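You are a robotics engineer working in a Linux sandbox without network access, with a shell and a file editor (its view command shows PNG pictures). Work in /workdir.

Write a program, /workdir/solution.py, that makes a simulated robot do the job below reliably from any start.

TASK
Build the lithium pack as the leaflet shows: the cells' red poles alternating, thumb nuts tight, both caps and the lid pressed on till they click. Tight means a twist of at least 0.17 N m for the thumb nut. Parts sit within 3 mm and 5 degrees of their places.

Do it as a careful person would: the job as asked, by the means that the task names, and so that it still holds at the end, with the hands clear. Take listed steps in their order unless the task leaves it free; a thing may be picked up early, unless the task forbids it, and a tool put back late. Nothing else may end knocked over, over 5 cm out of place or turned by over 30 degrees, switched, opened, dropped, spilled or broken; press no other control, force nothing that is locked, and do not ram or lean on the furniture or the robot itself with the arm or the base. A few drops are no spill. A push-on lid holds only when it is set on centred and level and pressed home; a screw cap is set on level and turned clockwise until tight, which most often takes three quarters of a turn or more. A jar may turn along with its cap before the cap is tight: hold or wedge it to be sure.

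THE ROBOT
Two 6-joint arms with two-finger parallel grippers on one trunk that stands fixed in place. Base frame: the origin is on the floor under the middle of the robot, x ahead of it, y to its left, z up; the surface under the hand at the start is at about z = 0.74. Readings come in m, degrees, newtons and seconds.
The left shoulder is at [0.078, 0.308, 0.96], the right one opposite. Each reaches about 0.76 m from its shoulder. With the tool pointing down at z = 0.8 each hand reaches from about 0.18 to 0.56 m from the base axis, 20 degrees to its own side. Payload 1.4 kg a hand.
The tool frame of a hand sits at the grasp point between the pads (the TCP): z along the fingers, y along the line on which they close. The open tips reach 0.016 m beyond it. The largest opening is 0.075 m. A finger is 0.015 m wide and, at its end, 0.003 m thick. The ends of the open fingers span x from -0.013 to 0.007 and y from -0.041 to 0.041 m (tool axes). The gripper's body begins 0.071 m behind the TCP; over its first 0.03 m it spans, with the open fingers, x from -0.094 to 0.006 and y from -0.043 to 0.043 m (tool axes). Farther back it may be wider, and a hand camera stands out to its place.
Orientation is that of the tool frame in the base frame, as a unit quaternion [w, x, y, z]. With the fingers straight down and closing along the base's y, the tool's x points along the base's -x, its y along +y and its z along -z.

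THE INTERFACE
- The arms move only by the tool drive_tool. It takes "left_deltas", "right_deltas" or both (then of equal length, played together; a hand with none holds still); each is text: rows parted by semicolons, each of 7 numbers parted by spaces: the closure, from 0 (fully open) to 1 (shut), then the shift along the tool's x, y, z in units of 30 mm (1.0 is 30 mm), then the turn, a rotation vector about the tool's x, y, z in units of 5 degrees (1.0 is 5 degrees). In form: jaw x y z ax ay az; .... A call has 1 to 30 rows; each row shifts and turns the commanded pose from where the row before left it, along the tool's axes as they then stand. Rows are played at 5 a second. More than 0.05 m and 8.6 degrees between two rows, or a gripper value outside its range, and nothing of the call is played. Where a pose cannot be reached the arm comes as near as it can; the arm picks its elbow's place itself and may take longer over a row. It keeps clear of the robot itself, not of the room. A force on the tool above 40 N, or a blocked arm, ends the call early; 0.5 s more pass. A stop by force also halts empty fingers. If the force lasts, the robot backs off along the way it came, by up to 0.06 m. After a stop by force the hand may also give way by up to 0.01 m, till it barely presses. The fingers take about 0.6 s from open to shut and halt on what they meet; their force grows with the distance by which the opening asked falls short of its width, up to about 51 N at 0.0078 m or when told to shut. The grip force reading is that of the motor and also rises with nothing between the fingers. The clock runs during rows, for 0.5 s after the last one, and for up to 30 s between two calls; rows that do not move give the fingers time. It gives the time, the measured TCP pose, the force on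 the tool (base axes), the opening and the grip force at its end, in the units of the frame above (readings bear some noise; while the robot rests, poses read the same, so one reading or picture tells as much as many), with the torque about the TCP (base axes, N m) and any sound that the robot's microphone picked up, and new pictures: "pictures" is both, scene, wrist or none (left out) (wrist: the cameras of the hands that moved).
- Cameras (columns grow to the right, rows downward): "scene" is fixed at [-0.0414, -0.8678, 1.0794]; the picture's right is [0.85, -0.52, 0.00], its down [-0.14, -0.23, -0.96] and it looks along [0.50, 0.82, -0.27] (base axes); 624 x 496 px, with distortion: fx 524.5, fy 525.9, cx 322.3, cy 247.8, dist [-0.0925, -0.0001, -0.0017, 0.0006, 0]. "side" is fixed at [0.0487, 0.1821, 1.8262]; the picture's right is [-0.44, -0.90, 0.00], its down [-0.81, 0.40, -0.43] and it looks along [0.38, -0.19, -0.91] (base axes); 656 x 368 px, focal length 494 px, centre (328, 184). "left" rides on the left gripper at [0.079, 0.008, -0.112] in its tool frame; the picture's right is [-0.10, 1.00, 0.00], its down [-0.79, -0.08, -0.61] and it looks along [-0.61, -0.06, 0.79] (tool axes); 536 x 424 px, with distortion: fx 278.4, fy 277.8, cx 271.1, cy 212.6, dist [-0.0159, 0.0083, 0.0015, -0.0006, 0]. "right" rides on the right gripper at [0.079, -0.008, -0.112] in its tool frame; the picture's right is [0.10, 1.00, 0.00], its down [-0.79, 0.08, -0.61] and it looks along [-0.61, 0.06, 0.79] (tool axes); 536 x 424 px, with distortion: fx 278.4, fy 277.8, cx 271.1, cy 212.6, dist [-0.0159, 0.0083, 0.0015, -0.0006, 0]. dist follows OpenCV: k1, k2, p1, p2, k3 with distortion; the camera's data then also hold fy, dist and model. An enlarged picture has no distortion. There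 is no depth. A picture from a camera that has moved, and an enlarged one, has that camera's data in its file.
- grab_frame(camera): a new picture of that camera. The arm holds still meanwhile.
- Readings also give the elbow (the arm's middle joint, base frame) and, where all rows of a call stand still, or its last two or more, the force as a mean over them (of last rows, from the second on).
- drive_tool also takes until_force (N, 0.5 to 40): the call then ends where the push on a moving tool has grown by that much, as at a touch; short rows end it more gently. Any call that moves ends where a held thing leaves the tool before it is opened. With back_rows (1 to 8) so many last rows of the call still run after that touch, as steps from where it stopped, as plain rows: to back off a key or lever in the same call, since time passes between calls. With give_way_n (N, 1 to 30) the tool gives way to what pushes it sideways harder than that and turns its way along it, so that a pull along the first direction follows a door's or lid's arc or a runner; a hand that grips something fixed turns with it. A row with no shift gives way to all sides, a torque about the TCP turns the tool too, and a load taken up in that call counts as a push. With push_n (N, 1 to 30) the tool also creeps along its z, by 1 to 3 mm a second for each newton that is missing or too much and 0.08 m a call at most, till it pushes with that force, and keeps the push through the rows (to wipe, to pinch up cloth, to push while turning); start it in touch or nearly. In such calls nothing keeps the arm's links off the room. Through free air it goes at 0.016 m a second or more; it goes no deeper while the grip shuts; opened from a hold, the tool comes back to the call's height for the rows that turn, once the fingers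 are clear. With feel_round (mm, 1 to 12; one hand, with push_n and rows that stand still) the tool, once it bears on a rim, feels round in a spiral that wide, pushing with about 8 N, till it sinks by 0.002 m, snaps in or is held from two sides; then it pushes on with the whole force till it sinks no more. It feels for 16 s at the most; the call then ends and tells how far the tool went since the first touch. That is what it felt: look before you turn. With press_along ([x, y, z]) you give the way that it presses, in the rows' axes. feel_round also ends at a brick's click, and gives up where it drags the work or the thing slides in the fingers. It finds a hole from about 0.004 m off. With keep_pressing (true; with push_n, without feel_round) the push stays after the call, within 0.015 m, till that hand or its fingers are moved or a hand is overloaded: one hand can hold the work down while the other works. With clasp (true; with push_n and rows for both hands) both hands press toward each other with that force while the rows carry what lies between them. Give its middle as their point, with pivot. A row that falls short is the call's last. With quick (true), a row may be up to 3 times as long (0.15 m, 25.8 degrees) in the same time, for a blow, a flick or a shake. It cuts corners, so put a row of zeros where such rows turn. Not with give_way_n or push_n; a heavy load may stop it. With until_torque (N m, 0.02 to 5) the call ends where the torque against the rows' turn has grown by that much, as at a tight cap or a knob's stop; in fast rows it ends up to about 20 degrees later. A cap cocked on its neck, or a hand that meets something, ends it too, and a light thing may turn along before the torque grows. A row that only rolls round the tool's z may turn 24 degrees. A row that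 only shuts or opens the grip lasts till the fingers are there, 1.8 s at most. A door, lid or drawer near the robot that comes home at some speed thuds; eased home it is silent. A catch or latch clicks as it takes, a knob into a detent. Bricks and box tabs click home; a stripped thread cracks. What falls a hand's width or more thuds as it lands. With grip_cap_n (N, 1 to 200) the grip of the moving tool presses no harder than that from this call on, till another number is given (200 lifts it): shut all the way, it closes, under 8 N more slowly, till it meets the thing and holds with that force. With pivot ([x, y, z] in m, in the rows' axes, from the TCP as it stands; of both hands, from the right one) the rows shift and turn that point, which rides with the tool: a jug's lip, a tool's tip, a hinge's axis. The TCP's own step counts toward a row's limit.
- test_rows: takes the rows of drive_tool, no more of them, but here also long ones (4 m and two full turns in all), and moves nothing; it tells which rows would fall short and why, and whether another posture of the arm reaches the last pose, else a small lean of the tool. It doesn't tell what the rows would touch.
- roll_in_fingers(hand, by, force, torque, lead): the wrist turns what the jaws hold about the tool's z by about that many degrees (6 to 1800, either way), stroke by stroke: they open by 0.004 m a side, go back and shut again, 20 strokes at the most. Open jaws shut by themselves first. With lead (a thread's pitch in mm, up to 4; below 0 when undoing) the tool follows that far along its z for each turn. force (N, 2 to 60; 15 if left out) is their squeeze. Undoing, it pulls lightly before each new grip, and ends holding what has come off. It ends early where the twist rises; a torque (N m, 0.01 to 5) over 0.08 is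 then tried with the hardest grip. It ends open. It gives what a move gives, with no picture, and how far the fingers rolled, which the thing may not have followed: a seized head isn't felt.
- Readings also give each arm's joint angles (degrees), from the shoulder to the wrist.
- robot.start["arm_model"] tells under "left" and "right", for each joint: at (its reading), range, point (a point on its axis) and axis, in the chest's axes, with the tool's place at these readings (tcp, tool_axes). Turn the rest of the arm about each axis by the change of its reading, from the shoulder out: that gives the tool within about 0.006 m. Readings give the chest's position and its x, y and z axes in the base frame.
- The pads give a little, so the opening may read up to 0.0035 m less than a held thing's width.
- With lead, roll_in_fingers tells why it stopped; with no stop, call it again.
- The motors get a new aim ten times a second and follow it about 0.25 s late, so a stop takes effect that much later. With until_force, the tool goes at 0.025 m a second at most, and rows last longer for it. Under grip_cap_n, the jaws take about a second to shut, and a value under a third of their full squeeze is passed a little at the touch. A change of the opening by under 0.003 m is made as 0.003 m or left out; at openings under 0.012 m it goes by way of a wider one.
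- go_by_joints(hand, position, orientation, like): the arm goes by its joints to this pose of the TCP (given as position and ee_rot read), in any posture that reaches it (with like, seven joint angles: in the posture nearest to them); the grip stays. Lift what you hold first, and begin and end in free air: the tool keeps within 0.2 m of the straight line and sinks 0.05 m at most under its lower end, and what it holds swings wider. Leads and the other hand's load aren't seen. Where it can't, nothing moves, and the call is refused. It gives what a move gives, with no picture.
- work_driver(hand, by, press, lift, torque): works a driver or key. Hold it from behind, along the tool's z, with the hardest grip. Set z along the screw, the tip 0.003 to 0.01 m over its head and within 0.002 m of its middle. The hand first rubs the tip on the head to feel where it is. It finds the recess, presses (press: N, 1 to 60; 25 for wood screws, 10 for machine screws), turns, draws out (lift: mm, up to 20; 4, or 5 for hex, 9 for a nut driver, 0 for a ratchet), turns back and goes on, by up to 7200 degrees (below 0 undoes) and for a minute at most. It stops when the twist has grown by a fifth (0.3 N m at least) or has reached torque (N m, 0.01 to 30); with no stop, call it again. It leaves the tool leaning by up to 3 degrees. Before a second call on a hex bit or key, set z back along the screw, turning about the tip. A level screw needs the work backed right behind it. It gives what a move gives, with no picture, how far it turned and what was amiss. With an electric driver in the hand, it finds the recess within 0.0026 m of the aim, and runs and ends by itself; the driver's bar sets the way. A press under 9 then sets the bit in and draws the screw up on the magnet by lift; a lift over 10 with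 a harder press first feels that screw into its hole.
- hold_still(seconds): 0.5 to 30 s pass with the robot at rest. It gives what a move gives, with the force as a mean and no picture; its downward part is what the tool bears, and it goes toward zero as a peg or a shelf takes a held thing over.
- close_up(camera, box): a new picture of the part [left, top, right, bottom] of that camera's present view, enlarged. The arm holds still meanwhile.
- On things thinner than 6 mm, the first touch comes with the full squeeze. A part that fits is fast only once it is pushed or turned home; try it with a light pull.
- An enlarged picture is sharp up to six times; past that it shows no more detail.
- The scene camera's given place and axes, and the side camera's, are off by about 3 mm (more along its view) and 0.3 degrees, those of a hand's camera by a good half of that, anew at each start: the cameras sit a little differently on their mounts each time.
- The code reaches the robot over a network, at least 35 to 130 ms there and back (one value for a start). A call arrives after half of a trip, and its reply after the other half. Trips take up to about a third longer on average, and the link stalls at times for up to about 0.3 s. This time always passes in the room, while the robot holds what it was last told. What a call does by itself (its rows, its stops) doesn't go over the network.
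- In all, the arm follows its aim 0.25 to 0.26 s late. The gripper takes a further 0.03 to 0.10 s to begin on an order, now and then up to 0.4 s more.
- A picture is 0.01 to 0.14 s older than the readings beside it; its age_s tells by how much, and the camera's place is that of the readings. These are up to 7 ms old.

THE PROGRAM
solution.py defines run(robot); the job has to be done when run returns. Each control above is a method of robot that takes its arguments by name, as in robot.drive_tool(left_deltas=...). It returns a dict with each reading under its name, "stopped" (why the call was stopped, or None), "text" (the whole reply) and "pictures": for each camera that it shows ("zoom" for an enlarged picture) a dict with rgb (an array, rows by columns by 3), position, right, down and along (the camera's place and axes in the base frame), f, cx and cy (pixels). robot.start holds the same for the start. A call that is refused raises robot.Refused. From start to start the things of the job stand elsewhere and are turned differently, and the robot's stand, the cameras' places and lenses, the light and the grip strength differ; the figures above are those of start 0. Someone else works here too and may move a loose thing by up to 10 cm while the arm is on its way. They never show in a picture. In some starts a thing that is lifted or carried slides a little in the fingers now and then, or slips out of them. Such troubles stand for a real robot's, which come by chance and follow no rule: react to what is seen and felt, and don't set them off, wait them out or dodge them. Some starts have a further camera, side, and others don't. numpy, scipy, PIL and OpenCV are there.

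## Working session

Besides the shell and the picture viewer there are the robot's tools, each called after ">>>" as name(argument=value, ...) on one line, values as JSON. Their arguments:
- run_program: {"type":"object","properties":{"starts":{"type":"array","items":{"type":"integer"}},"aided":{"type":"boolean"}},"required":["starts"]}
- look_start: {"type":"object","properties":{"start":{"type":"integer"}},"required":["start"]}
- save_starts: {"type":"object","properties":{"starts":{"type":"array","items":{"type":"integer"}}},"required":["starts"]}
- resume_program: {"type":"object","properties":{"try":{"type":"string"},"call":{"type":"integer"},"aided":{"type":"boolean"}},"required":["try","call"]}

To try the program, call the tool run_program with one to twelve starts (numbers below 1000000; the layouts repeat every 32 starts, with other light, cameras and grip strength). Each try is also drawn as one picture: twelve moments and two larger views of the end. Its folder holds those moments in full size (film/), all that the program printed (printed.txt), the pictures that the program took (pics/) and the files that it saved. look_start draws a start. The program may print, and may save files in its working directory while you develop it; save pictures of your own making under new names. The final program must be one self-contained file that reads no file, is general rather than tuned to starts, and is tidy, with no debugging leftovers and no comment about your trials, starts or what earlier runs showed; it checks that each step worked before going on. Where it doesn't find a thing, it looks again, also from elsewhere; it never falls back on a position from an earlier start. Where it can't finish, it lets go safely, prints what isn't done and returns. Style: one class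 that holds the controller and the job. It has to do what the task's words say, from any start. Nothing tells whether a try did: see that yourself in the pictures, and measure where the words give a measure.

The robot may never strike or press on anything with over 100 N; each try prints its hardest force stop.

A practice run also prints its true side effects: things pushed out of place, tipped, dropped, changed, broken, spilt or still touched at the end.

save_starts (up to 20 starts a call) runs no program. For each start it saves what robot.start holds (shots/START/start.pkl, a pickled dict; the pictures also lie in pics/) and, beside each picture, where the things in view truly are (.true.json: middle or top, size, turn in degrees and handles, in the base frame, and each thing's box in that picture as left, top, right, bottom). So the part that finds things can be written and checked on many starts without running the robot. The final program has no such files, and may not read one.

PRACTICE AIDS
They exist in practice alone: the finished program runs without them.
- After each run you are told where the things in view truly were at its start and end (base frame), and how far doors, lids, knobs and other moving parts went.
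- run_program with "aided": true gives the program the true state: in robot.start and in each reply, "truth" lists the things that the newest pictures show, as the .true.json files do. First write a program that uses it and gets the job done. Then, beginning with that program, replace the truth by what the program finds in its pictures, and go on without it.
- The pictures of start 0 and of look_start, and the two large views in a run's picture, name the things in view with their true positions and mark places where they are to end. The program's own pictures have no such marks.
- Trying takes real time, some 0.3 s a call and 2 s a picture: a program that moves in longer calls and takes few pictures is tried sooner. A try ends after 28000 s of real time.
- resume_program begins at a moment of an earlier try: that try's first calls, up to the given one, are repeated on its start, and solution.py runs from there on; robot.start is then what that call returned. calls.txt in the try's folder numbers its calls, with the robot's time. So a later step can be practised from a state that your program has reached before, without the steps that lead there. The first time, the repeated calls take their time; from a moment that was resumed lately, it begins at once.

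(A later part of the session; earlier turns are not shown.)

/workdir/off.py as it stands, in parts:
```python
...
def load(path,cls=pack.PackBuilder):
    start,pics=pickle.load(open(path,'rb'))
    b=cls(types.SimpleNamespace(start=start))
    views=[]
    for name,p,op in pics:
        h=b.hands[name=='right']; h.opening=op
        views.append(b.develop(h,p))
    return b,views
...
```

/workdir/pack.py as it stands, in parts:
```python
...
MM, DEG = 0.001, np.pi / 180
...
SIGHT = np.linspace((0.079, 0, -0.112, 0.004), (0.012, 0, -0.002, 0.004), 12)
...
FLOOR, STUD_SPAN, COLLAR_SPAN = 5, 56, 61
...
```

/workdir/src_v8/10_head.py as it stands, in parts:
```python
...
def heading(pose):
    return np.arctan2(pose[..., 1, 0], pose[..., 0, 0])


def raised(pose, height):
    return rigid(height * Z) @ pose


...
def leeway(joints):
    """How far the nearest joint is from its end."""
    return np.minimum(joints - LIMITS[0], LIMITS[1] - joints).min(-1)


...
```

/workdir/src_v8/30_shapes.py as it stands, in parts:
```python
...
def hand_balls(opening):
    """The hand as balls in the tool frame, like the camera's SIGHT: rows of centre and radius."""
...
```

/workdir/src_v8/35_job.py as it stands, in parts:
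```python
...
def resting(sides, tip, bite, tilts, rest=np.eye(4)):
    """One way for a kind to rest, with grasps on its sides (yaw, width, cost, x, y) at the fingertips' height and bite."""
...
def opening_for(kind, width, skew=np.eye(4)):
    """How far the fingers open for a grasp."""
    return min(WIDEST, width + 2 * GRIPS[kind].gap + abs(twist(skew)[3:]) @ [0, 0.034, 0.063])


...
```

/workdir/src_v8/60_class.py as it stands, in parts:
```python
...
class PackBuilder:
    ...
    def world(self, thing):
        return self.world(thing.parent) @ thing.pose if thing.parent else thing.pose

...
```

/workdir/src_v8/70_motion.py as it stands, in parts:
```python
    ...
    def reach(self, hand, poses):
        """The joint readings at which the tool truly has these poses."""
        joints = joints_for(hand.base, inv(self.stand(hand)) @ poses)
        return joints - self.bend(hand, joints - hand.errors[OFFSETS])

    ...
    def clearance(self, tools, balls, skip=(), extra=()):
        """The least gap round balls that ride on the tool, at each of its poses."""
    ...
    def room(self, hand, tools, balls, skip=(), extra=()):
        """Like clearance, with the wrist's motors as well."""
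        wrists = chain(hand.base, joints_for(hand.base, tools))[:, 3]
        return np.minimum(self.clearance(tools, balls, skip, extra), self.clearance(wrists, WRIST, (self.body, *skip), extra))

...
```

```bash
cd /workdir && cat src/70_motion.py; cat src/10_head.py; cat devrun.py off.py
```

```text
    # ------------------------------------------------------------ moving

    @staticmethod
    def viewpoint(hand, x, y, z, yaw, tilt):
        return planar(x, y * hand.side, z, yaw * DEG * hand.side) @ rigid(turn=-tilt * DEG * Y) @ DOWN

    def reach(self, hand, poses):
        """The joint readings at which the tool truly has these poses."""
        joints = joints_for(hand.base, inv(self.stand(hand)) @ poses)
        return joints - self.bend(hand, joints - hand.errors[OFFSETS])

    def tool_at(self, hand, joints):
        return self.stand(hand) @ chain(hand.base, joints + self.bend(hand, joints))[..., 6, :, :]

    def note(self, hand, reply):
        hand.opening = reply[hand.name + "_opening"]
        self.clicked |= any(sound in str(reply.get("heard")) for sound in ("snap", "click"))
        self.joints_now(hand, joints_for(hand.base, self.reading(reply, hand.name)))
        return reply

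    def drive(self, hand, steps, **options):
        """Plays small motions of the commanded pose as rows.  A stop, or a row that falls short, sets the command adrift."""
        units = np.repeat([30 * MM, 5 * DEG], 3)
        for first in range(0, len(steps), 30):
            rows = ";".join(" ".join(f"{v:.5f}" for v in [hand.jaw, *(step / units)]) for step in steps[first:first + 30])
            reply = self.note(hand, self.robot.drive_tool(**{hand.name + "_deltas": rows}, **options))
            hand.adrift |= bool(reply["stopped"]) or "out of reach" in reply["text"]
            if reply["stopped"]:
                hand.wanted = hand.joints
                if options:
                    break
                raise RuntimeError(reply["stopped"])
            for step in steps[first:first + 30]:
                hand.aim = hand.aim @ motion(step)
        return reply

    def aims(self, hand, joints):
        """What to command for these joint angles, given what load and friction hold the soft joints back."""
        return np.clip(joints + hand.trim - self.loads(hand, joints)[1] / STIFFNESS, *FARTHEST_AIMS)

    def anchor(self, hand):
        """Commands the wanted pose outright, so that the rows go on from a known one."""
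        hand.trim, hand.adrift = np.zeros(6), False
        hand.aim = chain(hand.base, self.aims(hand, hand.wanted))[6]
        turn = Rotation.from_matrix(hand.aim[:3, :3]).as_quat()
        try:
            self.note(hand, self.robot.go_by_joints(hand=hand.name, position=hand.aim[:3, 3].tolist(),
                                                    orientation=np.roll(turn, 1).tolist(), like=list(hand.posture)))
        except self.robot.Refused:
            hand.aim = chain(hand.base, hand.joints)[6]

    def follow(self, hand, path, pace=0.04, **options):
        """Moves through joint angles at so many metres a row."""
        if hand.adrift:
            self.anchor(hand)
        path = np.atleast_2d(path)
        pace = np.broadcast_to(pace, len(path))
        fine = self.between(np.c_[np.vstack([joints_for(hand.base, hand.aim), self.aims(hand, path)]), np.r_[pace[0], pace]], 2 * DEG)
        poses = chain(hand.base, fine)[:, 6]
        turns = Rotation.from_matrix((inv(poses[:-1]) @ poses[1:])[:, :3, :3]).magnitude()
        rows = np.r_[0, np.cumsum(np.maximum(norm(np.diff(poses[:, :3, 3], axis=0), axis=1) / fine[1:, 6], turns / (8.2 * DEG)) + 1e-9)]
        share = np.linspace(0, 1, int(1.25 * rows[-1]) + 2)[1:]
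        share -= 0.24 * np.sin(2 * np.pi * share) / (2 * np.pi)
        poses = chain(hand.base, np.stack([np.interp(share * rows[-1], rows, column) for column in fine.T], 1))[:, 6]
        hand.wanted = path[-1]
        return self.drive(hand, [twist(step) for step in inv(np.r_[[hand.aim], poses[:-1]]) @ poses], **options)

    @staticmethod
    def between(corners, gap):
        """A line through joint angles, filled in."""
        return np.vstack([corners[:1]] + [np.linspace(a, b, int(abs(b - a).max() / gap) + 2)[1:] for a, b in zip(corners, corners[1:])])

    def clearance(self, tools, balls, skip=(), extra=()):
        """The least gap round balls that ride on the tool, at each of its poses."""
        points = apply(tools, balls[:, :3])
        gaps = points[..., 2] - TABLE + 3 * MM
        low, high = points.min((0, 1)) - 0.06, points.max((0, 1)) + 0.06
        for thing in self.others() + [self.body, *extra]:
            for dx, dy, z0, z1, x, y in BOXES[thing.kind] * (thing not in skip and thing.parent not in self.hands):
                pose, half = self.world(thing) @ rigid(np.array([x, y, (z0 + z1) / 2]) * MM), np.array([dx, dy, z1 - z0]) * MM / 2
                extent = abs(pose[:3, :3]) @ half
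                if (pose[:3, 3] + extent > low).all() and (pose[:3, 3] - extent < high).all():
                    out = abs((points - pose[:3, 3]) @ pose[:3, :3]) - half
                    gaps = np.minimum(gaps, norm(np.maximum(out, 0), axis=-1) + np.minimum(out.max(-1), 0))
        return (gaps - balls[:, 3]).min(-1)

    def room(self, hand, tools, balls, skip=(), extra=()):
        """Like clearance, with the wrist's motors as well."""
        wrists = chain(hand.base, joints_for(hand.base, tools))[:, 3]
        return np.minimum(self.clearance(tools, balls, skip, extra), self.clearance(wrists, WRIST, (self.body, *skip), extra))

    def route(self, hand, goal):
        """A clear way to the goal's joint angles, straight or over or round things, with the room along it."""
        ends, dice = np.array([hand.wanted, goal]), np.random.default_rng(0)
        balls, tools = hand_balls(hand.opening), self.tool_at(hand, ends)
        if hand.held:
            balls = np.vstack([balls, np.pad(apply(hand.held.pose, box_points(BOXES[hand.held.kind])), ((0, 0), (0, 1)))])
        room = self.room(hand, tools, balls)
        inward = (hand.base - tools[:, :3, 3]) * [1, 1, 0]
        inward /= norm(inward, axis=1)[:, None]
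        detours = [up * Z + back * inward for up, back in sorted(product((0, 0.02, 0.04, 0.07, 0.1, 0.14, 0.19), (0, 0.05, 0.1)), key=sum)]
        detours += [dice.normal(0.06 * Z, 0.05, (2, 3)) for _ in range(40)]
        ways = []
        for detour in detours:
            vias = np.clip(self.reach(hand, rigid(detour) @ tools), *(LIMITS + [[3 * DEG], [-3 * DEG]]))
            path = self.between([ends[0], *vias, ends[1]], 1.5 * DEG)
            poses = self.tool_at(hand, path)
            away, gaps = norm(poses[:, None, :3, 3] - tools[:, :3, 3], axis=2), self.room(hand, poses, balls)
            aside = norm(poses[:, None, :2, 3] - tools[:, :2, 3], axis=2)
            if (gaps > min(0.008, room.min() - 0.006)).all():
                ways.append(Record(path=path, gaps=gaps, cost=(np.minimum(0.028, (room - 0.003 + 0.1 * away + 0.3 * aside).min(1)) - gaps).max()))
                if ways[-1].cost < 0:
                    break
        if not ways:
            raise RuntimeError(f"no clear way for the {hand.name} hand")
        return min(ways, key=by_cost)

    def travel(self, hand, pose):
        """Goes through free air, slowly where things are near, and checks that the arm got there."""
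        way = self.route(hand, np.clip(self.reach(hand, pose), *(LIMITS + [[DEG], [-DEG]])))
        hand.trim = np.zeros(6)
        self.follow(hand, way.path, np.clip(0.6 * way.gaps, 0.014, 0.03 if hand.held else 0.045))
        drift = twist(inv(chain(hand.base, hand.wanted)[6]) @ chain(hand.base, hand.joints)[6])
        hand.adrift |= norm(drift[:3]) > 0.008 or norm(drift[3:]) > 3 * DEG
        if norm(drift[:3]) > 0.03:
            hand.wanted = hand.joints
            raise RuntimeError(f"the {hand.name} arm fell short")

    def above(self, hand, pose, height):
        """A pose raised by a height, or as far as the arm reaches."""
        poses = rigid(np.linspace(0, height, 12)[:, None] * Z) @ pose
        return poses[np.r_[leeway(self.reach(hand, poses[1:])) > 2 * DEG, False].argmin()]

    def glide(self, hand, pose, pace=0.012):
        """Goes straight to a pose."""
        start = self.tool_at(hand, hand.wanted)
        shares = np.linspace(0, 1, int(norm((pose - start)[:3, 3]) / 0.008) + 2)[1:]
        path = self.reach(hand, blend(start, pose, shares))
        if leeway(path[-1]) < -7 * DEG:
            raise RuntimeError(f"the {hand.name} arm does not reach")
        return self.follow(hand, path, pace)

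    @staticmethod
    def near(hand, pose, slack, point):
        """Whether a frame on the tool lies within slack of where it would with the tool at a pose."""
        shift, turn = (hand.pose @ point - pose @ point)[:3, 3], twist(inv(pose) @ hand.pose)[3:]
        return norm(shift[:2]) < slack and abs(shift[2]) < slack + 1.5 * MM and norm(turn) < 0.6 * DEG + slack / 0.15

    def settle(self, hand, pose, slack, point=np.eye(4), strain=3 * DEG):
        """Nudges the tool towards a pose until it is near.  The strain is bounded in each of the arm's principal motions."""
        screws = adjoint(inv(hand.pose)) @ hand.jacobian[:, hand.columns][:, OFFSETS]
        motions = svd(np.repeat([1, 0.15], 3)[:, None] * screws)[2]
        for _ in range(5):
            if self.near(hand, pose, slack, point):
                return
            hand.trim = np.clip(motions @ (hand.trim + 0.7 * (hand.wanted - hand.joints)), -strain, strain) @ motions
            self.glide(hand, pose)

    def bear(self, hand, weight):
        """Stays in place while the hand takes up a weight, or presses down with a negative one."""
        hand.weight = weight
        return self.follow(hand, hand.wanted, 0.01)

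    def relax(self, hand):
        """Takes the strain out of the arm where it is."""
        hand.wanted, hand.trim = hand.joints, np.zeros(6)
        self.bear(hand, 0.0)

    def set_jaws(self, hand, opening):
        hand.jaw = float(np.clip(1 - opening / WIDEST, 0, 1))
        return self.drive(hand, np.zeros((1, 6)))

    def park(self, hand):
        pose = self.viewpoint(hand, *PARKED)
        if norm(hand.pose[:3, 3] - pose[:3, 3]) > 0.03:
            self.travel(hand, pose)

    def employ(self, hand):
        """Gets the other hand out of this one's way."""
        self.park(self.hands[hand is self.hands[0]])
"""Builds the lithium pack of the leaflet, guided by the two hand cameras.

Every part has a solid model that is fitted to the edges in the pictures.  One Kalman
filter holds the parts' poses together with the arms' errors (joint offsets, sag, camera
mounts), so each picture tells both where the parts are and where the hand truly is.
The job is a list of transfers: choose a hand and a grasp, look, pick, line up, set down, check.
"""
from itertools import product
from operator import attrgetter
from types import SimpleNamespace as Record

import cv2
import numpy as np
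from numpy.linalg import inv, norm, solve, svd
from scipy.spatial.transform import Rotation

MM, DEG = 0.001, np.pi / 180
TABLE = 0.74
X, Y, Z = np.eye(3)


# ---------------------------------------------------------------- rigid motions

def rigid(shift=(0, 0, 0), turn=(0, 0, 0)):
    """4x4 poses from shifts and rotation vectors."""
    shift, turn = np.broadcast_arrays(np.asarray(shift, float), np.asarray(turn, float))
    pose = np.zeros(shift.shape[:-1] + (4, 4))
    pose[..., :3, :3] = Rotation.from_rotvec(turn.reshape(-1, 3).copy()).as_matrix().reshape(shift.shape + (3,))
    pose[..., :3, 3], pose[..., 3, 3] = shift, 1
    return pose


def motion(step):
    return rigid(step[..., :3], step[..., 3:])


def twist(pose):
    """Shift and rotation vector of a pose; the inverse of motion()."""
    return np.r_[pose[:3, 3], Rotation.from_matrix(pose[:3, :3]).as_rotvec()]


def adjoint(pose):
    """Carries a small motion from a pose's own axes over to its parent's."""
    axes = pose[:3, :3]
    return np.block([[axes, np.cross(pose[:3, 3], axes.T).T], [0 * axes, axes]])


def apply(pose, points):
    return points @ np.swapaxes(pose[..., :3, :3], -1, -2) + pose[..., None, :3, 3]


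def planar(x, y, z=0.0, yaw=0.0):
    return rigid(np.stack(np.broadcast_arrays(x, y, z), -1), np.multiply.outer(yaw, Z))


def heading(pose):
    return np.arctan2(pose[..., 1, 0], pose[..., 0, 0])


def raised(pose, height):
    return rigid(height * Z) @ pose


def blend(first, last, shares):
    """Poses on the straight way between two."""
    return first @ motion(np.multiply.outer(shares, twist(inv(first) @ last)))


def scatter(*sigmas):
    """A covariance from six standard deviations, in mm and degrees."""
    return np.diag(np.square(np.array(sigmas) * np.repeat([MM, DEG], 3)))


def own_axes(pose, spread):
    """Turns a covariance from the room's axes to those of a pose."""
    axes = np.kron(np.eye(2), pose[:3, :3])
    return axes.T @ spread @ axes


# ---------------------------------------------------------------- the arm

DOWN = rigid(turn=np.pi * Y)
LINKS = [((0, 0, 0), Z), ((0.02, 0, 0), Y), ((0, 0, 0.264), Y), ((0.245, 0, 0.06), Y),
         ((0, 0, -0.074), X), ((0, 0, 0), Z)]
AXES = np.array([axis for _, axis in LINKS])
FLANGE = DOWN @ rigid((0.044, 0, 0.1663))
LIMITS = np.array([[-140, -80, -62, -178, -80, -118], [140, 118, 85, -2, 80, 118]]) * DEG
FARTHEST_AIMS = np.array([[-143, -83, -70, -178, -83, -117.7], [143, 118, 88, -2, 83, 117.7]]) * DEG
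STIFFNESS = np.array([80, 75, 70, 15, 11, 11])


def chain(base, joints):
    """The frames of the six joints and, last, of the tool."""
    frames = [rigid(base)]
    for k, (shift, axis) in enumerate(LINKS):
        frames.append(frames[-1] @ rigid(shift, joints[..., k, None] * axis))
    return np.stack(frames[1:] + [frames[-1] @ FLANGE], -3)


def joints_for(base, pose):
    """Joint angles for a tool pose; they leave LIMITS where it is out of reach."""
    wrist = pose @ inv(FLANGE)
    x, y, z = np.moveaxis(wrist[..., :3, 3] - base, -1, 0)
    swing = np.arctan2(y, x)
    ahead = np.cos(swing)[..., None] * wrist[..., 0, :3] + np.sin(swing)[..., None] * wrist[..., 1, :3]
    aside = np.cos(swing)[..., None] * wrist[..., 1, :3] - np.sin(swing)[..., None] * wrist[..., 0, :3]
    pitch = np.arctan2(ahead[..., 2], wrist[..., 2, 2])
    upper, fore, drop = norm(LINKS[2][0]), norm(LINKS[3][0]), norm(LINKS[4][0])
    out, up = np.hypot(x, y) - LINKS[1][0][0] + drop * np.sin(pitch), z + drop * np.cos(pitch)
    span = np.hypot(out, up)
    shoulder = np.arctan2(out, up) - np.arccos(np.clip((upper**2 + span**2 - fore**2) / (2 * upper * span), -1, 1))
    elbow = (np.arccos(np.clip((span**2 - upper**2 - fore**2) / (2 * upper * fore), -1, 1))
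             - np.arctan2(LINKS[3][0][0], LINKS[3][0][2]))
    return np.stack([swing, shoulder, elbow, pitch - shoulder - elbow, -np.arcsin(np.clip(aside[..., 2], -1, 1)),
                     np.arctan2(aside[..., 0], aside[..., 1])], -1)


def leeway(joints):
    """How far the nearest joint is from its end."""
    return np.minimum(joints - LIMITS[0], LIMITS[1] - joints).min(-1)


def torques(frames, point, weight):
    """What a weight at a point puts on each joint."""
    axes = (frames[..., :6, :3, :3] @ AXES[..., None])[..., 0]
    return -weight * np.cross(axes, point[..., None, :] - frames[..., :6, :3, 3])[..., 2]


def own_torques(frames):
    """What the arm's own weight puts on each joint."""
    at = frames[..., :3, 3]
    lumps = [((at[..., 1, :] + at[..., 2, :]) / 2, 8.8, 1), ((at[..., 2, :] + at[..., 3, :]) / 2, 6.9, 2),
             (at[..., 4, :] + 0.04 * frames[..., 4, :3, 0], 4.9, 3), (at[..., 5, :] - 0.065 * frames[..., 5, :3, 2], 8.8, 5)]
    return sum(torques(frames, point, weight) * (np.arange(6) <= last) for point, weight, last in lumps)


"""development wrapper: logs, overlays, snapshots"""
import os; os.environ['OPENBLAS_NUM_THREADS']='1'
import sys, pickle, json, time, traceback, functools
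import numpy as np, cv2
cv2.setNumThreads(1)
import pack
from pack import *
np.set_printoptions(precision=1,suppress=True,linewidth=200)
U=np.repeat([MM,DEG],3)
class Proxy:
    def __init__(s,robot,n=0):
        s.r=robot; s.n=n; s.start=robot.start; s.Refused=robot.Refused; s.t=robot.start.get('time',0); s.f=open('log.txt','a'); s.depth=0; s.last=None
    def log(s,*a):
        print(f'{s.n:4d} {s.t:6.1f}','  '*s.depth,*a,file=s.f,flush=True)
    def __getattr__(s,name):
        fn=getattr(s.r,name)
        def call(**k):
            s.n+=1
            r=fn(**k); s.t=r.get('time',s.t); s.last=r
            txt=[l for l in r.get('text','').split('\n') if l and not l.startswith(('time','left_','right_','chest','left joints allow','right joints allow','stop'))]
            if name not in('grab_frame','close_up') and (txt or r.get('stopped')): s.log('!',name,{a:b for a,b in k.items() if 'deltas' not in a},str(r.get('stopped')).split(';')[0],txt)
            return r
        return call
def brief(a):
    if isinstance(a,list): return '+'.join(map(brief,a))
    if isinstance(a,Record):
        if hasattr(a,'name'): return a.name
        if hasattr(a,'tools') and not hasattr(a,'take'): return f'[{a.hand.name} {a.thing.name} cost {a.cost:.1f}]'
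        if hasattr(a,'take'): return f'[{a.hand.name} {a.thing.name} tilt {np.degrees(np.arcsin(-a.take[2,0])):.0f} g{a.grasp} cost {a.cost:.1f} skew {twist(a.skew)[3:]/DEG} spot {None if a.spot is None else np.round(a.spot.reshape(-1,4,4)[-1,:2,3],3).tolist()}]'
    if isinstance(a,(int,float,str)): return f'{a:.4g}' if isinstance(a,float) else str(a)
    return ''
def traced(name):
    def f(s,*a,**k):
        if not s.robot: return getattr(PackBuilder,name)(s,*a,**k)
        s.robot.log(name,*[brief(x) for x in a]); s.robot.depth+=1
        try: return getattr(PackBuilder,name)(s,*a,**k)
        except RuntimeError as e:
            if not getattr(e,'told',0): s.robot.log('TROUBLE',e); e.told=1
            raise
        finally: s.robot.depth-=1
    return f
def overlay(b,view,scale=1.5):
    img=cv2.resize(view.raw,None,fx=scale,fy=scale,interpolation=cv2.INTER_CUBIC).copy()
    for t in b.others():
        pose=inv(view.hand.camera)@b.world(t)
        if pose[2,3]<0.02 or pose[2,3]>0.45: continue
        m=b.marks(view,t,pose,1)
        if m is None: continue
        px=(project(view.lens,apply(pose,m.points))+0.5)*scale-0.5
        col=(0,255,0) if t in view.seen else (255,0,255)
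        for (x,y),s in zip(px,m.sharp):
            cv2.circle(img,(int(round(x*16)),int(round(y*16))),10 if s else 4,col if s else (0,200,255),-1,cv2.LINE_AA,4)
    return img
SHAPES={}
class Dev(PackBuilder):
    draw=True
    keep=True
    def __getstate__(s): return {k:v for k,v in s.__dict__.items() if k not in('robot','shapes','skins')}
    def __setstate__(s,d):
        s.__dict__.update(d); s.robot=None
        if not SHAPES: SHAPES.update(shapes={kind: assemble(solids) for kind, solids in SOLIDS.items()},skins={kind: skin(solids) for kind, solids in SOLIDS.items()})
        s.__dict__.update(SHAPES)
    def develop(s,hand,p):
        if s.keep and s.robot:
            os.makedirs('looks',exist_ok=True); q=dict(p); q['rgb']=cv2.imencode('.png',p['rgb'])[1]
            pickle.dump((s,hand,q),open(f'looks/{s.robot.n:04d}.pkl','wb'))
        return super().develop(hand,p)
    def snap(s,tag):
        pickle.dump(s,open(f'state_{s.robot.n}.pkl','wb')); s.robot.log('SNAP',tag)
    def fill(s,seat):
        s.snap(seat.name); return traced('fill')(s,seat)
    def bring_case(s):
        s.snap('case'); return traced('bring_case')(s)
    def insert(s,move,seat):
        s.pending=(move,seat); s.snap('insert'); s.pending=None; return traced('insert')(s,move,seat)
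    def fasten(s,hand,seat):
        s.pending=(hand,seat); s.snap('fasten'); s.pending=None; return traced('fasten')(s,hand,seat)
    def look(s,hand,*a,**k):
        t0=time.process_time(); v=super().look(hand,*a,**k)
        held=hand.held
        s.robot.log('look',hand.name,'cpu %.1f'%(time.process_time()-t0),'seen',' '.join(t.name.replace(' ','') for t in v.seen),'| missed',[t.name for t in s.things if t.misses or not t.known],
                    ('in hand %s'%(twist(held.pose@inv(s.turn_of(held))@GRIPS[held.kind].poses[held.grasp])/U) if held else ''))
        if s.draw:
            os.makedirs('ov',exist_ok=True); cv2.imwrite(f'ov/{s.robot.n:04d}.jpg',overlay(s,v)[:int(330*1.5),:,::-1])
        return v
    def glide(s,hand,pose,*a,**k):
        r=super().glide(hand,pose,*a,**k)
        p=hand.held.pose if hand.held else np.eye(4)
        s.robot.log('glide miss',(hand.pose@p-pose@p)[:3,3]/MM,twist(inv(pose)@hand.pose)[3:]/DEG,'F',np.array(r[hand.name+'_force']),'z %.1f'%((hand.pose@p)[2,3]/MM-740))
        return r
    def set_jaws(s,hand,o):
        r=super().set_jaws(hand,o); s.robot.log('jaws %.1f -> %.1f'%(o/MM,hand.opening/MM),r[hand.name+'_gripper_force']); return r
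    def withdraw(s,hand,t):
        traced('withdraw')(s,hand,t)
    def swing(s,hand,nut,tool,sense,*a,**k):
        j=hand.joints[5]; r=super().swing(hand,nut,tool,sense,*a,**k)
        s.robot.log('swing %.0f'%((hand.joints[5]-j)/DEG),'Mz',r[hand.name+'_moment'][2],'nut',(inv(s.case.pose)@s.world(nut))[:3,3]/MM); return r
    def inspect(s,seat):
        o=PackBuilder.offset(s,seat,seat.part); super().inspect(seat); s.robot.log('INSPECT',seat.name,np.r_[o[:3,3]/MM,np.arccos(min(o[2,2],1))/DEG],seat.fast,seat.done)
    def offset(s,seat,part):
        o=super().offset(seat,part)
        if part.parent in s.hands: s.robot.log('LANDED',seat.kind,o[:3,3]/MM,'tilt %.1f'%(np.arccos(min(o[2,2],1))/DEG),'in' if o[2,3]<GRIPS[seat.kind].entry-0.0035 else 'RIM')
        return o
for name in 'plan_roll shove dislodge stand_up anchor forget recover survey search look_at take lift set_down slide_case line_up travel bear release make_room empty touch'.split():
    setattr(Dev,name,traced(name))
def start(robot,resume=None):
    if resume:
        b=upgrade(pickle.load(open(resume,'rb'))); b.robot=Proxy(robot,int(resume.split('_')[-1][:-4]))
    else: b=Dev(Proxy(robot))
    return b
def guarded(b,fn):
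    try: fn()
    except Exception:
        b.robot.log(traceback.format_exc()); print(traceback.format_exc()[-300:])
    b.snap('end')
def replay(run,n):
    """builder before look n of a run, and the view"""
    b,hand,p=pickle.load(open(f'/workdir/runs/{run}/looks/{n:04d}.pkl','rb')); p['rgb']=cv2.imdecode(p['rgb'],1)
    return upgrade(b),b.develop(hand,p)
def upgrade(b):
    b.__dict__.setdefault('tried',[])
    for t in b.things: t.__dict__.setdefault('lost',False); t.__dict__.setdefault('trace',None)
    for h in b.hands: h.__dict__.setdefault('adrift',False); h.__dict__.setdefault('posture',[0,5,0,95,76,90,0])
    return b
"""offline helpers: run make_out on saved surveys, draw overlays"""
import os; os.environ['OPENBLAS_NUM_THREADS']='1'
import sys, pickle, json, time, glob, types
sys.path.insert(0,'/workdir')
import numpy as np, cv2, pack
from pack import *
from PIL import Image
KIND={'cell case':'case','lithium cell':'cell','air spacer':'spacer','bus bar':'bar','thumb nut':'nut'}
def truth(k):
    t=json.load(open(f'/workdir/shots/{k%32}/pics/000_scene.true.json'))
    return t
def load(path,cls=pack.PackBuilder):
    start,pics=pickle.load(open(path,'rb'))
    b=cls(types.SimpleNamespace(start=start))
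    views=[]
    for name,p,op in pics:
        h=b.hands[name=='right']; h.opening=op
        views.append(b.develop(h,p))
    return b,views
def overlay(b,view,scale=1.5,prep=True,things=None):
    if prep: b.prepare(view)
    img=cv2.resize(view.raw,None,fx=scale,fy=scale,interpolation=cv2.INTER_CUBIC).copy()
    fingers=Record(name="fingers", kind="fingers", parent=view.hand, pose=np.eye(4), columns=None)
    for t in (things or b.others())+[fingers]:
        pose=inv(view.hand.camera)@b.world(t)
        if pose[2,3]<0.02: continue
        m=b.marks(view,t,pose,1)
        if m is None: continue
        px=(project(view.lens,apply(pose,m.points))+0.5)*scale-0.5
        col=(0,255,0) if t in view.seen else (255,0,255)
        for (x,y),s in zip(px,m.sharp):
            cv2.circle(img,(int(round(x*16)),int(round(y*16))),10 if s else 4,col if s else (0,200,255),-1,cv2.LINE_AA,4)
    return img
def sheet(imgs,cols,path):
    h=max(i.shape[0] for i in imgs); w=max(i.shape[1] for i in imgs)
    rows=-(-len(imgs)//cols); out=np.zeros((rows*h,cols*w,3),np.uint8)
    for n,i in enumerate(imgs):
        out[n//cols*h:n//cols*h+i.shape[0],n%cols*w:n%cols*w+i.shape[1]]=i
    Image.fromarray(out).save(path)
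def yaw(p): return np.degrees(np.arctan2(p[1,0],p[0,0]))
def report(b,k,verbose=True):
    T=truth(k)['things']; out=[]; worst=0
    for t in b.things:
        if not t.known: out.append(f'{t.name}:MISSING'); continue
        p=b.world(t); c=[x for x in T if KIND.get(x['name'])==t.kind]
        if not c: out.append(f'{t.name}:({p[0,3]:.3f},{p[1,3]:.3f},{yaw(p):.0f})'); continue
        x=min(c,key=lambda x:norm(np.array(x['centre'][:2])-p[:2,3])); d=(p[:2,3]-x['centre'][:2])*1000
        per=180 if t.kind in('bar','spacer') else 360
        dy=0 if t.kind=='nut' else (yaw(p)-x['yaw']+per/2)%per-per/2
        if norm(d)>25: out.append(f'{t.name}:?({p[0,3]:.3f},{p[1,3]:.3f})')
        elif verbose or norm(d)>5 or abs(dy)>3: out.append(f'{t.name}:[{d[0]:.0f},{d[1]:.0f},{dy:.0f}]')
    return ' '.join(out)
def surveys():
    return sorted(glob.glob('/workdir/runs/*/survey.pkl'),key=lambda p:int(p.split('start')[1].split('/')[0]))
def number(path): return int(path.split('start')[1].split('/')[0])
def score(b,k):
    """errors after removing a common planar motion"""
    T=truth(k)['things']; pairs=[]; out=[]
    for t in b.things:
        if not t.known: out.append(f'NO:{t.name}'); continue
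        p=b.world(t); c=[x for x in T if KIND.get(x['name'])==t.kind]
        if not c:
            if t.kind!='rack': out.append(f'{t.kind[0]}({p[0,3]:.2f},{p[1,3]:.2f})')
            continue
        x=min(c,key=lambda x:norm(np.array(x['centre'][:2])-p[:2,3]))
        if norm(p[:2,3]-x['centre'][:2])>0.035: out.append(f'{t.kind}?({p[0,3]:.2f},{p[1,3]:.2f})'); continue
        pairs.append((t,p,x))
    P=np.array([p[:2,3] for _,p,_ in pairs]); Q=np.array([x['centre'][:2] for _,_,x in pairs])
    m=(P-Q).mean(0); a=P-P.mean(0); c=Q-Q.mean(0); th=np.arctan2((c[:,0]*a[:,1]-c[:,1]*a[:,0]).sum(),(a*c).sum())
    R=np.array([[np.cos(th),-np.sin(th)],[np.sin(th),np.cos(th)]]); e=norm(a-c@R.T,axis=1)*1000
    for (t,p,x),d in zip(pairs,e):
        per=180 if t.kind in('bar','spacer') else 360
        dy=0 if t.kind=='nut' else (yaw(p)-np.degrees(th)-x['yaw']+per/2)%per-per/2
        if d>6 or abs(dy)>3: out.append(f'{t.name}[{d:.0f}mm,{dy:.0f}deg]')
    return f'{k}: n={len(pairs)} bias({m[0]*1000:.0f},{m[1]*1000:.0f},{np.degrees(th):.1f}) rms {np.sqrt((e**2).mean()):.1f} '+' '.join(out)+f' table {np.round(b.table,3).tolist()}'
```

```bash
cd /workdir && ls runs/042_start171/state_* runs/042_start170/state_* runs/042_start162/state_* | awk -F/ '{printf "%s/%s ",$2,$3}' | sed 's/042_start//g; s/state_//g; s/.pkl//g'; echo; cat > t110.py <<'E'
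from off import *; from devrun import *
for run,n,kind in (('171',493,'cell'),('170',798,'nut'),('162',452,'cell')):
    b=pickle.load(open(f'runs/042_start{run}/state_{n}.pkl','rb'))
    print(run,'table',b.table.ravel()*1000,[ (h.base*1000) for h in b.hands])
    for t in b.things:
        w=b.world(t)
        if t.kind in ('case','rack','cell','lid') or t.kind==kind: print(' ',t.name,t.known,t.parent and t.parent.name,w[:3,3]*1000,'axis',np.round(w[:3,2],2).tolist(),'yaw %.0f'%(heading(w)/DEG))
E
python3 t110.py; python3 top.py 042_start171:493 042_start170:798 042_start162:452; cat top.py
```

```text
162/102 162/106 162/116 162/121 162/129 162/134 162/146 162/153 162/158 162/168 162/178 162/183 162/194 162/201 162/211 162/221 162/226 162/236 162/246 162/251 162/270 162/281 162/288 162/291 162/309 162/328 162/340 162/35 162/350 162/355 162/359 162/363 162/367 162/371 162/375 162/379 162/383 162/387 162/391 162/395 162/399 162/403 162/407 162/411 162/415 162/419 162/423 162/427 162/431 162/435 162/439 162/443 162/447 162/452 162/55 162/70 162/83 162/96 170/107 170/112 170/123 170/133 170/138 170/148 170/154 170/159 170/169 170/181 170/186 170/196 170/203 170/213 170/220 170/225 170/243 170/256 170/272 170/277 170/28 170/287 170/301 170/306 170/316 170/322 170/327 170/345 170/356 170/363 170/368 170/382 170/404 170/455 170/46 170/466 170/491 170/543 170/554 170/565 170/619 170/624 170/63 170/635 170/644 170/697 170/716 170/73 170/730 170/740 170/794 170/798 170/805 170/819 170/823 170/827 170/83 170/831 170/840 170/844 170/848 170/852 170/856 170/860 170/864 170/868 170/872 170/876 170/88 170/880 170/884 170/891 170/895 170/899 170/903 170/907 170/919 170/99 171/111 171/116 171/126 171/133 171/138 171/150 171/165 171/170 171/186 171/194 171/199 171/219 171/226 171/242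 171/257 171/260 171/277 171/292 171/313 171/333 171/34 171/352 171/371 171/393 171/404 171/411 171/430 171/434 171/457 171/472 171/488 171/493 171/497 171/501 171/505 171/509 171/513 171/517 171/521 171/525 171/529 171/533 171/537 171/541 171/545 171/549 171/55 171/553 171/557 171/561 171/565 171/569 171/573 171/577 171/581 171/585 171/590 171/66 171/82 171/87 171/99 
171 table [ 175.  -618.8  534.   351.4] [array([ 59.8, 299.9, 959.9]), array([  59.8, -300.1,  959.9])]
  case 0 True None [289.2 -66.8 740. ] axis [0.0, 0.0, 1.0] yaw -124
  rack 1 True None [444.5 204.4 739.8] axis [0.0, -0.0, 1.0] yaw 82
  cell 2 True case 0 [330.5  -4.2 745.3] axis [-0.0, 0.0, 1.0] yaw -123
  cell 3 True case 0 [275.8 -87.6 745.3] axis [0.0, 0.0, 1.0] yaw -123
  cell 4 True case 0 [302.8 -46.  745.4] axis [0.0, 0.01, 1.0] yaw 57
  cell 5 True None [181.8 185.  740.2] axis [0.0, -0.0, 1.0] yaw 179
  lid 6 True None [ 525.6 -535.1  740.3] axis [-0.0, 0.0, 1.0] yaw -88
170 table [ 175.  -465.3  530.   402.2] [array([ 59.9, 300.2, 960.2]), array([  59.9, -299.8,  960.2])]
  case 0 True None [347.9 -26.9 740. ] axis [0.0, 0.0, 1.0] yaw -93
  rack 1 True None [443.  201.5 739. ] axis [0.0, -0.0, 1.0] yaw -70
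  cell 2 True case 0 [348.8  -2.8 745. ] axis [0.01, -0.0, 1.0] yaw 87
  cell 3 True case 0 [347.1 -51.  744.9] axis [-0.0, -0.0, 1.0] yaw -93
  cell 4 True case 0 [352.7  47.5 745. ] axis [0.0, 0.01, 1.0] yaw -94
  cell 5 True case 0 [ 343.3 -100.6  745. ] axis [0.01, -0.0, 1.0] yaw 86
  lid 6 True None [ 465.1 -338.9  739.8] axis [0.0, 0.0, 1.0] yaw -92
  nut 13 True case 0 [377.6  46.3 851.6] axis [0.0, 0.02, 1.0] yaw -59
  nut 14 True case 0 [371.5 -53.3 850.7] axis [-0.01, 0.0, 1.0] yaw -76
  nut 15 True None [189.4 113.3 750.8] axis [-0.6, 0.8, 0.0] yaw 123
  nut 16 True case 0 [321.7 -50.4 851.5] axis [-0.01, 0.0, 1.0] yaw -9
  nut 17 True case 0 [324.9  -0.7 851.8] axis [-0.01, 0.01, 1.0] yaw -63
  nut 18 True case 0 [374.7  -3.7 851.8] axis [0.0, 0.02, 1.0] yaw 6
162 table [ 260.  -417.2  630.   456.5] [array([ 60.1, 300. , 960. ]), array([  60.1, -300. ,  960. ])]
  case 0 True None [339.3  46.5 740. ] axis [0.0, -0.0, 1.0] yaw -88
  rack 1 True None [545.2 303.9 739.7] axis [0.0, 0.0, 1.0] yaw 86
  cell 2 True None [460.1 318.  777.1] axis [1.0, -0.01, 0.03] yaw 176
  cell 3 True case 0 [340.5  22.4 745.1] axis [0.0, -0.0, 1.0] yaw -88
  cell 4 True case 0 [338.7  70.7 745.3] axis [0.0, -0.0, 1.0] yaw 91
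  cell 5 True case 0 [337.7 121.  745.2] axis [-0.0, -0.0, 1.0] yaw -88
  lid 6 True None [ 704.9 -283.8  740.1] axis [-0.0, -0.0, 1.0] yaw 25
"""top view of states: top.py RUN:n ..."""
from off import *
import devrun
COL={'case':(40,40,40),'rack':(120,70,30),'cell':(40,90,220),'lid':(30,140,80),'spacer':(200,180,30),'bar':(230,110,20),'nut':(160,140,20),'red cap':(220,20,20),'black cap':(0,0,0)}
def state(spec):
    run,n=spec.split(':'); ns=sorted(int(f[6:-4]) for f in os.listdir(f'runs/{run}') if f.startswith('state_'))
    n=min(ns,key=lambda h:abs(h-int(n))); return devrun.upgrade(pickle.load(open(f'runs/{run}/state_{n}.pkl','rb'))),n
def draw(b,title='',extra=()):
    im=np.full((480,860,3),245,np.uint8); f=lambda p:np.int32(np.c_[430-p[:,1]*650,520-p[:,0]*650]*16)
    cv2.polylines(im,[f(np.array([[b.table[i,0],b.table[j,1]] for i,j in((0,0),(0,1),(1,1),(1,0))]))],True,(200,200,200),1,16,4)
    cv2.polylines(im,[f(np.array([[.165,-.45],[.165,.45]]))],False,(0,0,0),2,16,4)
    for h in b.hands:
        for r in(.485,.6): cv2.circle(im,tuple(f(h.base[None])[0]),int(r*650*16),(220,200,200),1,16,4)
    for kind,pose,name in [(t.kind,b.world(t),t.name.split()[-1]) for t in b.others()]+list(extra):
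        for s in SOLIDS[kind]: cv2.polylines(im,[cv2.convexHull(f(apply(pose,s.corners)))],True,(220,0,0) if PAINTS[s.paint]=='red' else COL[kind],1,16,4)
        cv2.putText(im,name,tuple(f(pose[None,:3,3])[0]//16+[6,-6]),0,0.4,(200,0,200),1)
    cv2.putText(im,title,(5,15),0,0.5,(0,0,0),1); return im
if __name__=='__main__':
    ims=[]
    for spec in sys.argv[1:]:
        b,n=state(spec); ims.append(draw(b,f'{spec} ({n})'))
    sheet(ims,2,'tmp/a.png')
```

View /workdir/tmp/a.png

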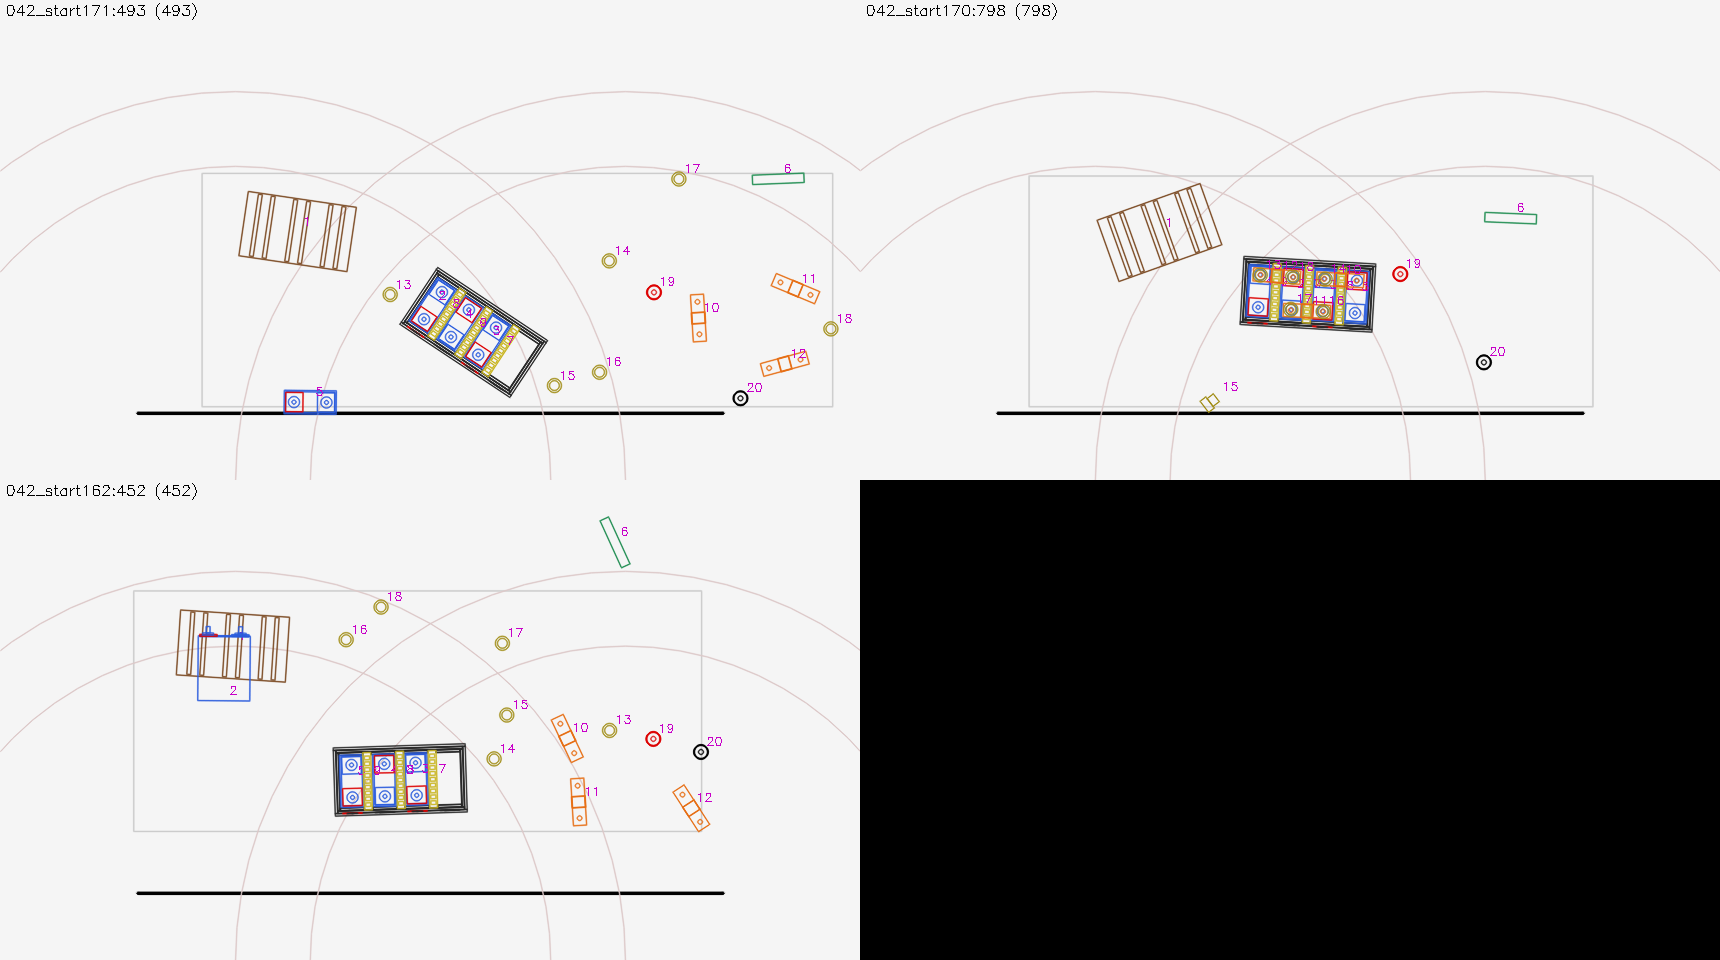

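```bash
cd /workdir; grep -l test_rows *.py; grep -h -r -i "robot itself\|own body\|too near\|would hit" runs/04*/log.txt runs/03*/log.txt 2>/dev/null | cut -c1-300 | sort | uniq -c | sort -rn | head -5; cat > t111.py <<'E'
from off import *; from devrun import *
b=pickle.load(open(f'runs/042_start171/state_493.pkl','rb'))
t=b.things[5]; w=b.world(t)
for hand in b.hands:
  for yaw in (0,180):
    for tilt in range(-60,61,10):
        g=resting([(yaw,STUD_SPAN,5,0,0)],105.5,12,(tilt,)).grasps[0][0]
        tool=w@g
        j=b.reach(hand,np.array([tool,raised(tool,0.039)]))
        balls=hand_balls(opening_for('cell',0.056))
        print(hand.name,yaw,tilt,'leeway',leeway(j)/DEG,'room %.1f'%(b.room(hand,tool[None],balls,[t])[0]/MM),'sight %.1f'%(b.clearance(tool[None],SIGHT,[t])[0]/MM),j[0]/DEG)
E
python3 t111.py
```

```text
left 0 -60 leeway [17.9 18.2] room -50.9 sight 12.9 [-122.1   19.5   66.5  -49.6   46.8  -41.9]
left 0 -50 leeway [15.5 19.2] room -32.7 sight 14.9 [-117.6    2.9   69.5  -49.7   42.1  -54. ]
left 0 -40 leeway [14.3 19.9] room -13.9 sight 16.6 [-110.6  -12.4   70.7  -47.8   36.1  -66.8]
left 0 -30 leeway [14.7 21.7] room -6.3 sight 17.9 [-100.8  -24.4   70.3  -45.4   28.3  -80.3]
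left 0 -20 leeway [16.6 23.5] room -6.2 sight 19.1 [-88.4 -31.4  68.4 -43.   18.7 -94.2]
left 0 -10 leeway [10.2  9.9] room -6.1 sight 20.1 [ -74.9  -32.5   65.5  -40.7    8.3 -107.8]
left 0 0 leeway [-2.4 -2.7] room -5.9 sight 21.0 [ -62.1  -28.7   61.7  -37.7   -1.3 -120.4]
left 0 10 leeway [-13.7 -13.9] room -5.7 sight 22.5 [ -51.3  -21.7   56.9  -33.3   -9.  -131.7]
left 0 20 leeway [-23.4 -23.6] room -3.5 sight 23.5 [ -43.   -12.7   51.6  -28.   -14.5 -141.4]
left 0 30 leeway [-31.8 -31.9] room 3.2 sight 24.3 [ -36.9   -2.9   46.   -22.1  -18.3 -149.8]
left 0 40 leeway [-39.  -39.1] room 3.1 sight 24.7 [ -32.3    7.2   40.4  -15.8  -20.7 -157. ]
left 0 50 leeway [-45.2 -45.3] room 3.3 sight 24.7 [ -29.    17.4   34.7   -9.2  -22.2 -163.2]
left 0 60 leeway [-50.8 -50.8] room 3.6 sight 24.2 [ -26.5   27.4   29.2   -2.6  -23.  -168.8]
left 180 -60 leeway [8.5 1.9] room 4.1 sight 18.2 [-23.   45.8  19.4 -10.5 -20.    9.3]
left 180 -50 leeway [14.8  7.2] room 3.9 sight 16.7 [-23.8  36.4  24.5 -16.8 -18.3  13.1]
left 180 -40 leeway [21.  12.5] room 3.9 sight 14.8 [-25.1  26.8  29.8 -23.  -16.3  17. ]
left 180 -30 leeway [27.  17.8] room 4.0 sight 12.5 [-26.9  17.1  35.4 -29.  -13.7  21.1]
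left 180 -20 leeway [32.6 22.8] room 4.3 sight 9.9 [-29.5   7.2  41.  -34.6 -10.5  25.4]
left 180 -10 leeway [37.8 27.5] room 4.8 sight 6.9 [-33.1  -2.6  46.6 -39.8  -6.4  30.1]
left 180 0 leeway [32.9 31.7] room 5.4 sight 3.7 [-37.9 -12.3  52.1 -44.2  -1.1  35.5]
left 180 10 leeway [28.  34.5] room 5.2 sight 2.2 [-44.5 -21.7  57.  -47.1   5.8  41.7]
left 180 20 leeway [23.7 31.6] room 4.5 sight 0.2 [-53.3 -29.7  61.3 -48.7  14.6  49.3]
left 180 30 leeway [20.1 28.2] room 3.0 sight -2.2 [-64.4 -35.2  64.9 -48.8  25.5  58.8]
left 180 40 leeway [17.4 25.4] room -1.1 sight -5.0 [-77.6 -36.1  67.6 -47.1  37.6  71.6]
left 180 50 leeway [16.1 23.6] room -6.6 sight -8.1 [-91.  -30.2  68.9 -43.4  48.9  88.8]
left 180 60 leeway [6.9 7.4] room -34.8 sight -14.3 [-102.9  -16.4   68.5  -37.4   56.8  111.1]
right 0 -60 leeway [17.8 12.2] room -50.9 sight 12.9 [ 97.2  68.5 -38.6 -19.8 -58.9  76.6]
right 0 -50 leeway [21.7 15.4] room -32.7 sight 14.9 [ 95.8  62.9 -34.5 -23.7 -49.3  81.8]
right 0 -40 leeway [23.1 16.1] room -13.9 sight 16.6 [ 93.9  58.7 -32.8 -25.1 -39.5  85.9]
right 0 -30 leeway [22.9 15.3] room -6.3 sight 17.9 [ 91.4  55.8 -32.8 -24.9 -29.6  89.4]
right 0 -20 leeway [21.5 13.2] room -6.2 sight 19.1 [ 88.5  54.2 -34.1 -23.5 -19.5  92.7]
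right 0 -10 leeway [18.9  9.9] room -6.1 sight 20.1 [ 85.2  54.  -36.9 -20.9  -9.4  95.9]
right 0 0 leeway [15.  5.] room -5.9 sight 21.0 [ 81.7  55.3 -41.4 -17.    0.6  99.4]
right 0 10 leeway [ 8.9 -4.7] room -5.7 sight 22.5 [ 78.1  58.5 -48.7 -10.9  10.5 103.2]
right 0 20 leeway [ -0.8 -14.2] room -3.5 sight 23.5 [ 74.6  65.3 -61.7  -1.2  20.1 107.5]
right 0 30 leeway [-14.2 -16. ] room 3.2 sight 24.3 [ 71.2  73.6 -76.2  10.   29.3 112.6]
right 0 40 leeway [-17. -21.] room 3.1 sight 24.7 [ 68.2  75.6 -76.2  15.   37.7 118.9]
right 0 50 leeway [-23.6 -27.5] room 3.3 sight 24.7 [ 65.5  78.2 -76.2  21.6  45.4 126.8]
right 0 60 leeway [-32.2 -36.1] room 3.6 sight 24.2 [ 63.2  81.5 -76.2  30.2  51.9 136.9]
right 180 -60 leeway [-28.1 -31.9] room 4.1 sight 18.2 [ 59.2  89.4 -76.2  26.1  49.3 -38.3]
right 180 -50 leeway [-20.7 -24.6] room 3.9 sight 16.7 [ 60.2  85.6 -76.2  18.7  42.9 -46.8]
right 180 -40 leeway [-15. -19.] room 3.9 sight 14.8 [ 61.7  82.1 -76.2  13.   35.6 -53.5]
right 180 -30 leeway [-14.2 -14.6] room 4.0 sight 12.5 [ 63.6  79.1 -76.2   8.6  27.6 -58.9]
right 180 -20 leeway [-14.2 -14.2] room 4.3 sight 9.9 [ 66.   76.5 -76.2   5.1  19.1 -63.4]
right 180 -10 leeway [-14.2 -14.2] room 4.8 sight 6.9 [ 68.7  74.5 -76.2   2.4  10.1 -67.3]
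right 180 0 leeway [  2.7 -14.2] room 5.4 sight 3.7 [ 71.9  64.8 -59.3  -8.5   0.6 -70.7]
right 180 10 leeway [13.4 -4.2] room 5.2 sight 2.2 [ 75.3  58.5 -48.5 -15.4  -9.1 -74. ]
right 180 20 leeway [17.9  7.5] room 4.5 sight 0.2 [ 78.9  54.9 -41.9 -19.9 -19.2 -77.1]
right 180 30 leeway [20.8 11.5] room 3.0 sight -2.2 [ 82.4  53.2 -37.5 -22.8 -29.4 -80.3]
right 180 40 leeway [22.3 13.6] room -1.1 sight -5.0 [ 85.9  53.  -34.7 -24.3 -39.6 -83.8]
right 180 50 leeway [22.1 14. ] room -6.6 sight -8.1 [ 89.1  54.4 -33.6 -24.1 -49.8 -87.9]
right 180 60 leeway [19.3 11.8] room -34.8 sight -14.3 [ 92.   57.6 -34.7 -21.3 -59.7 -93.4]
```

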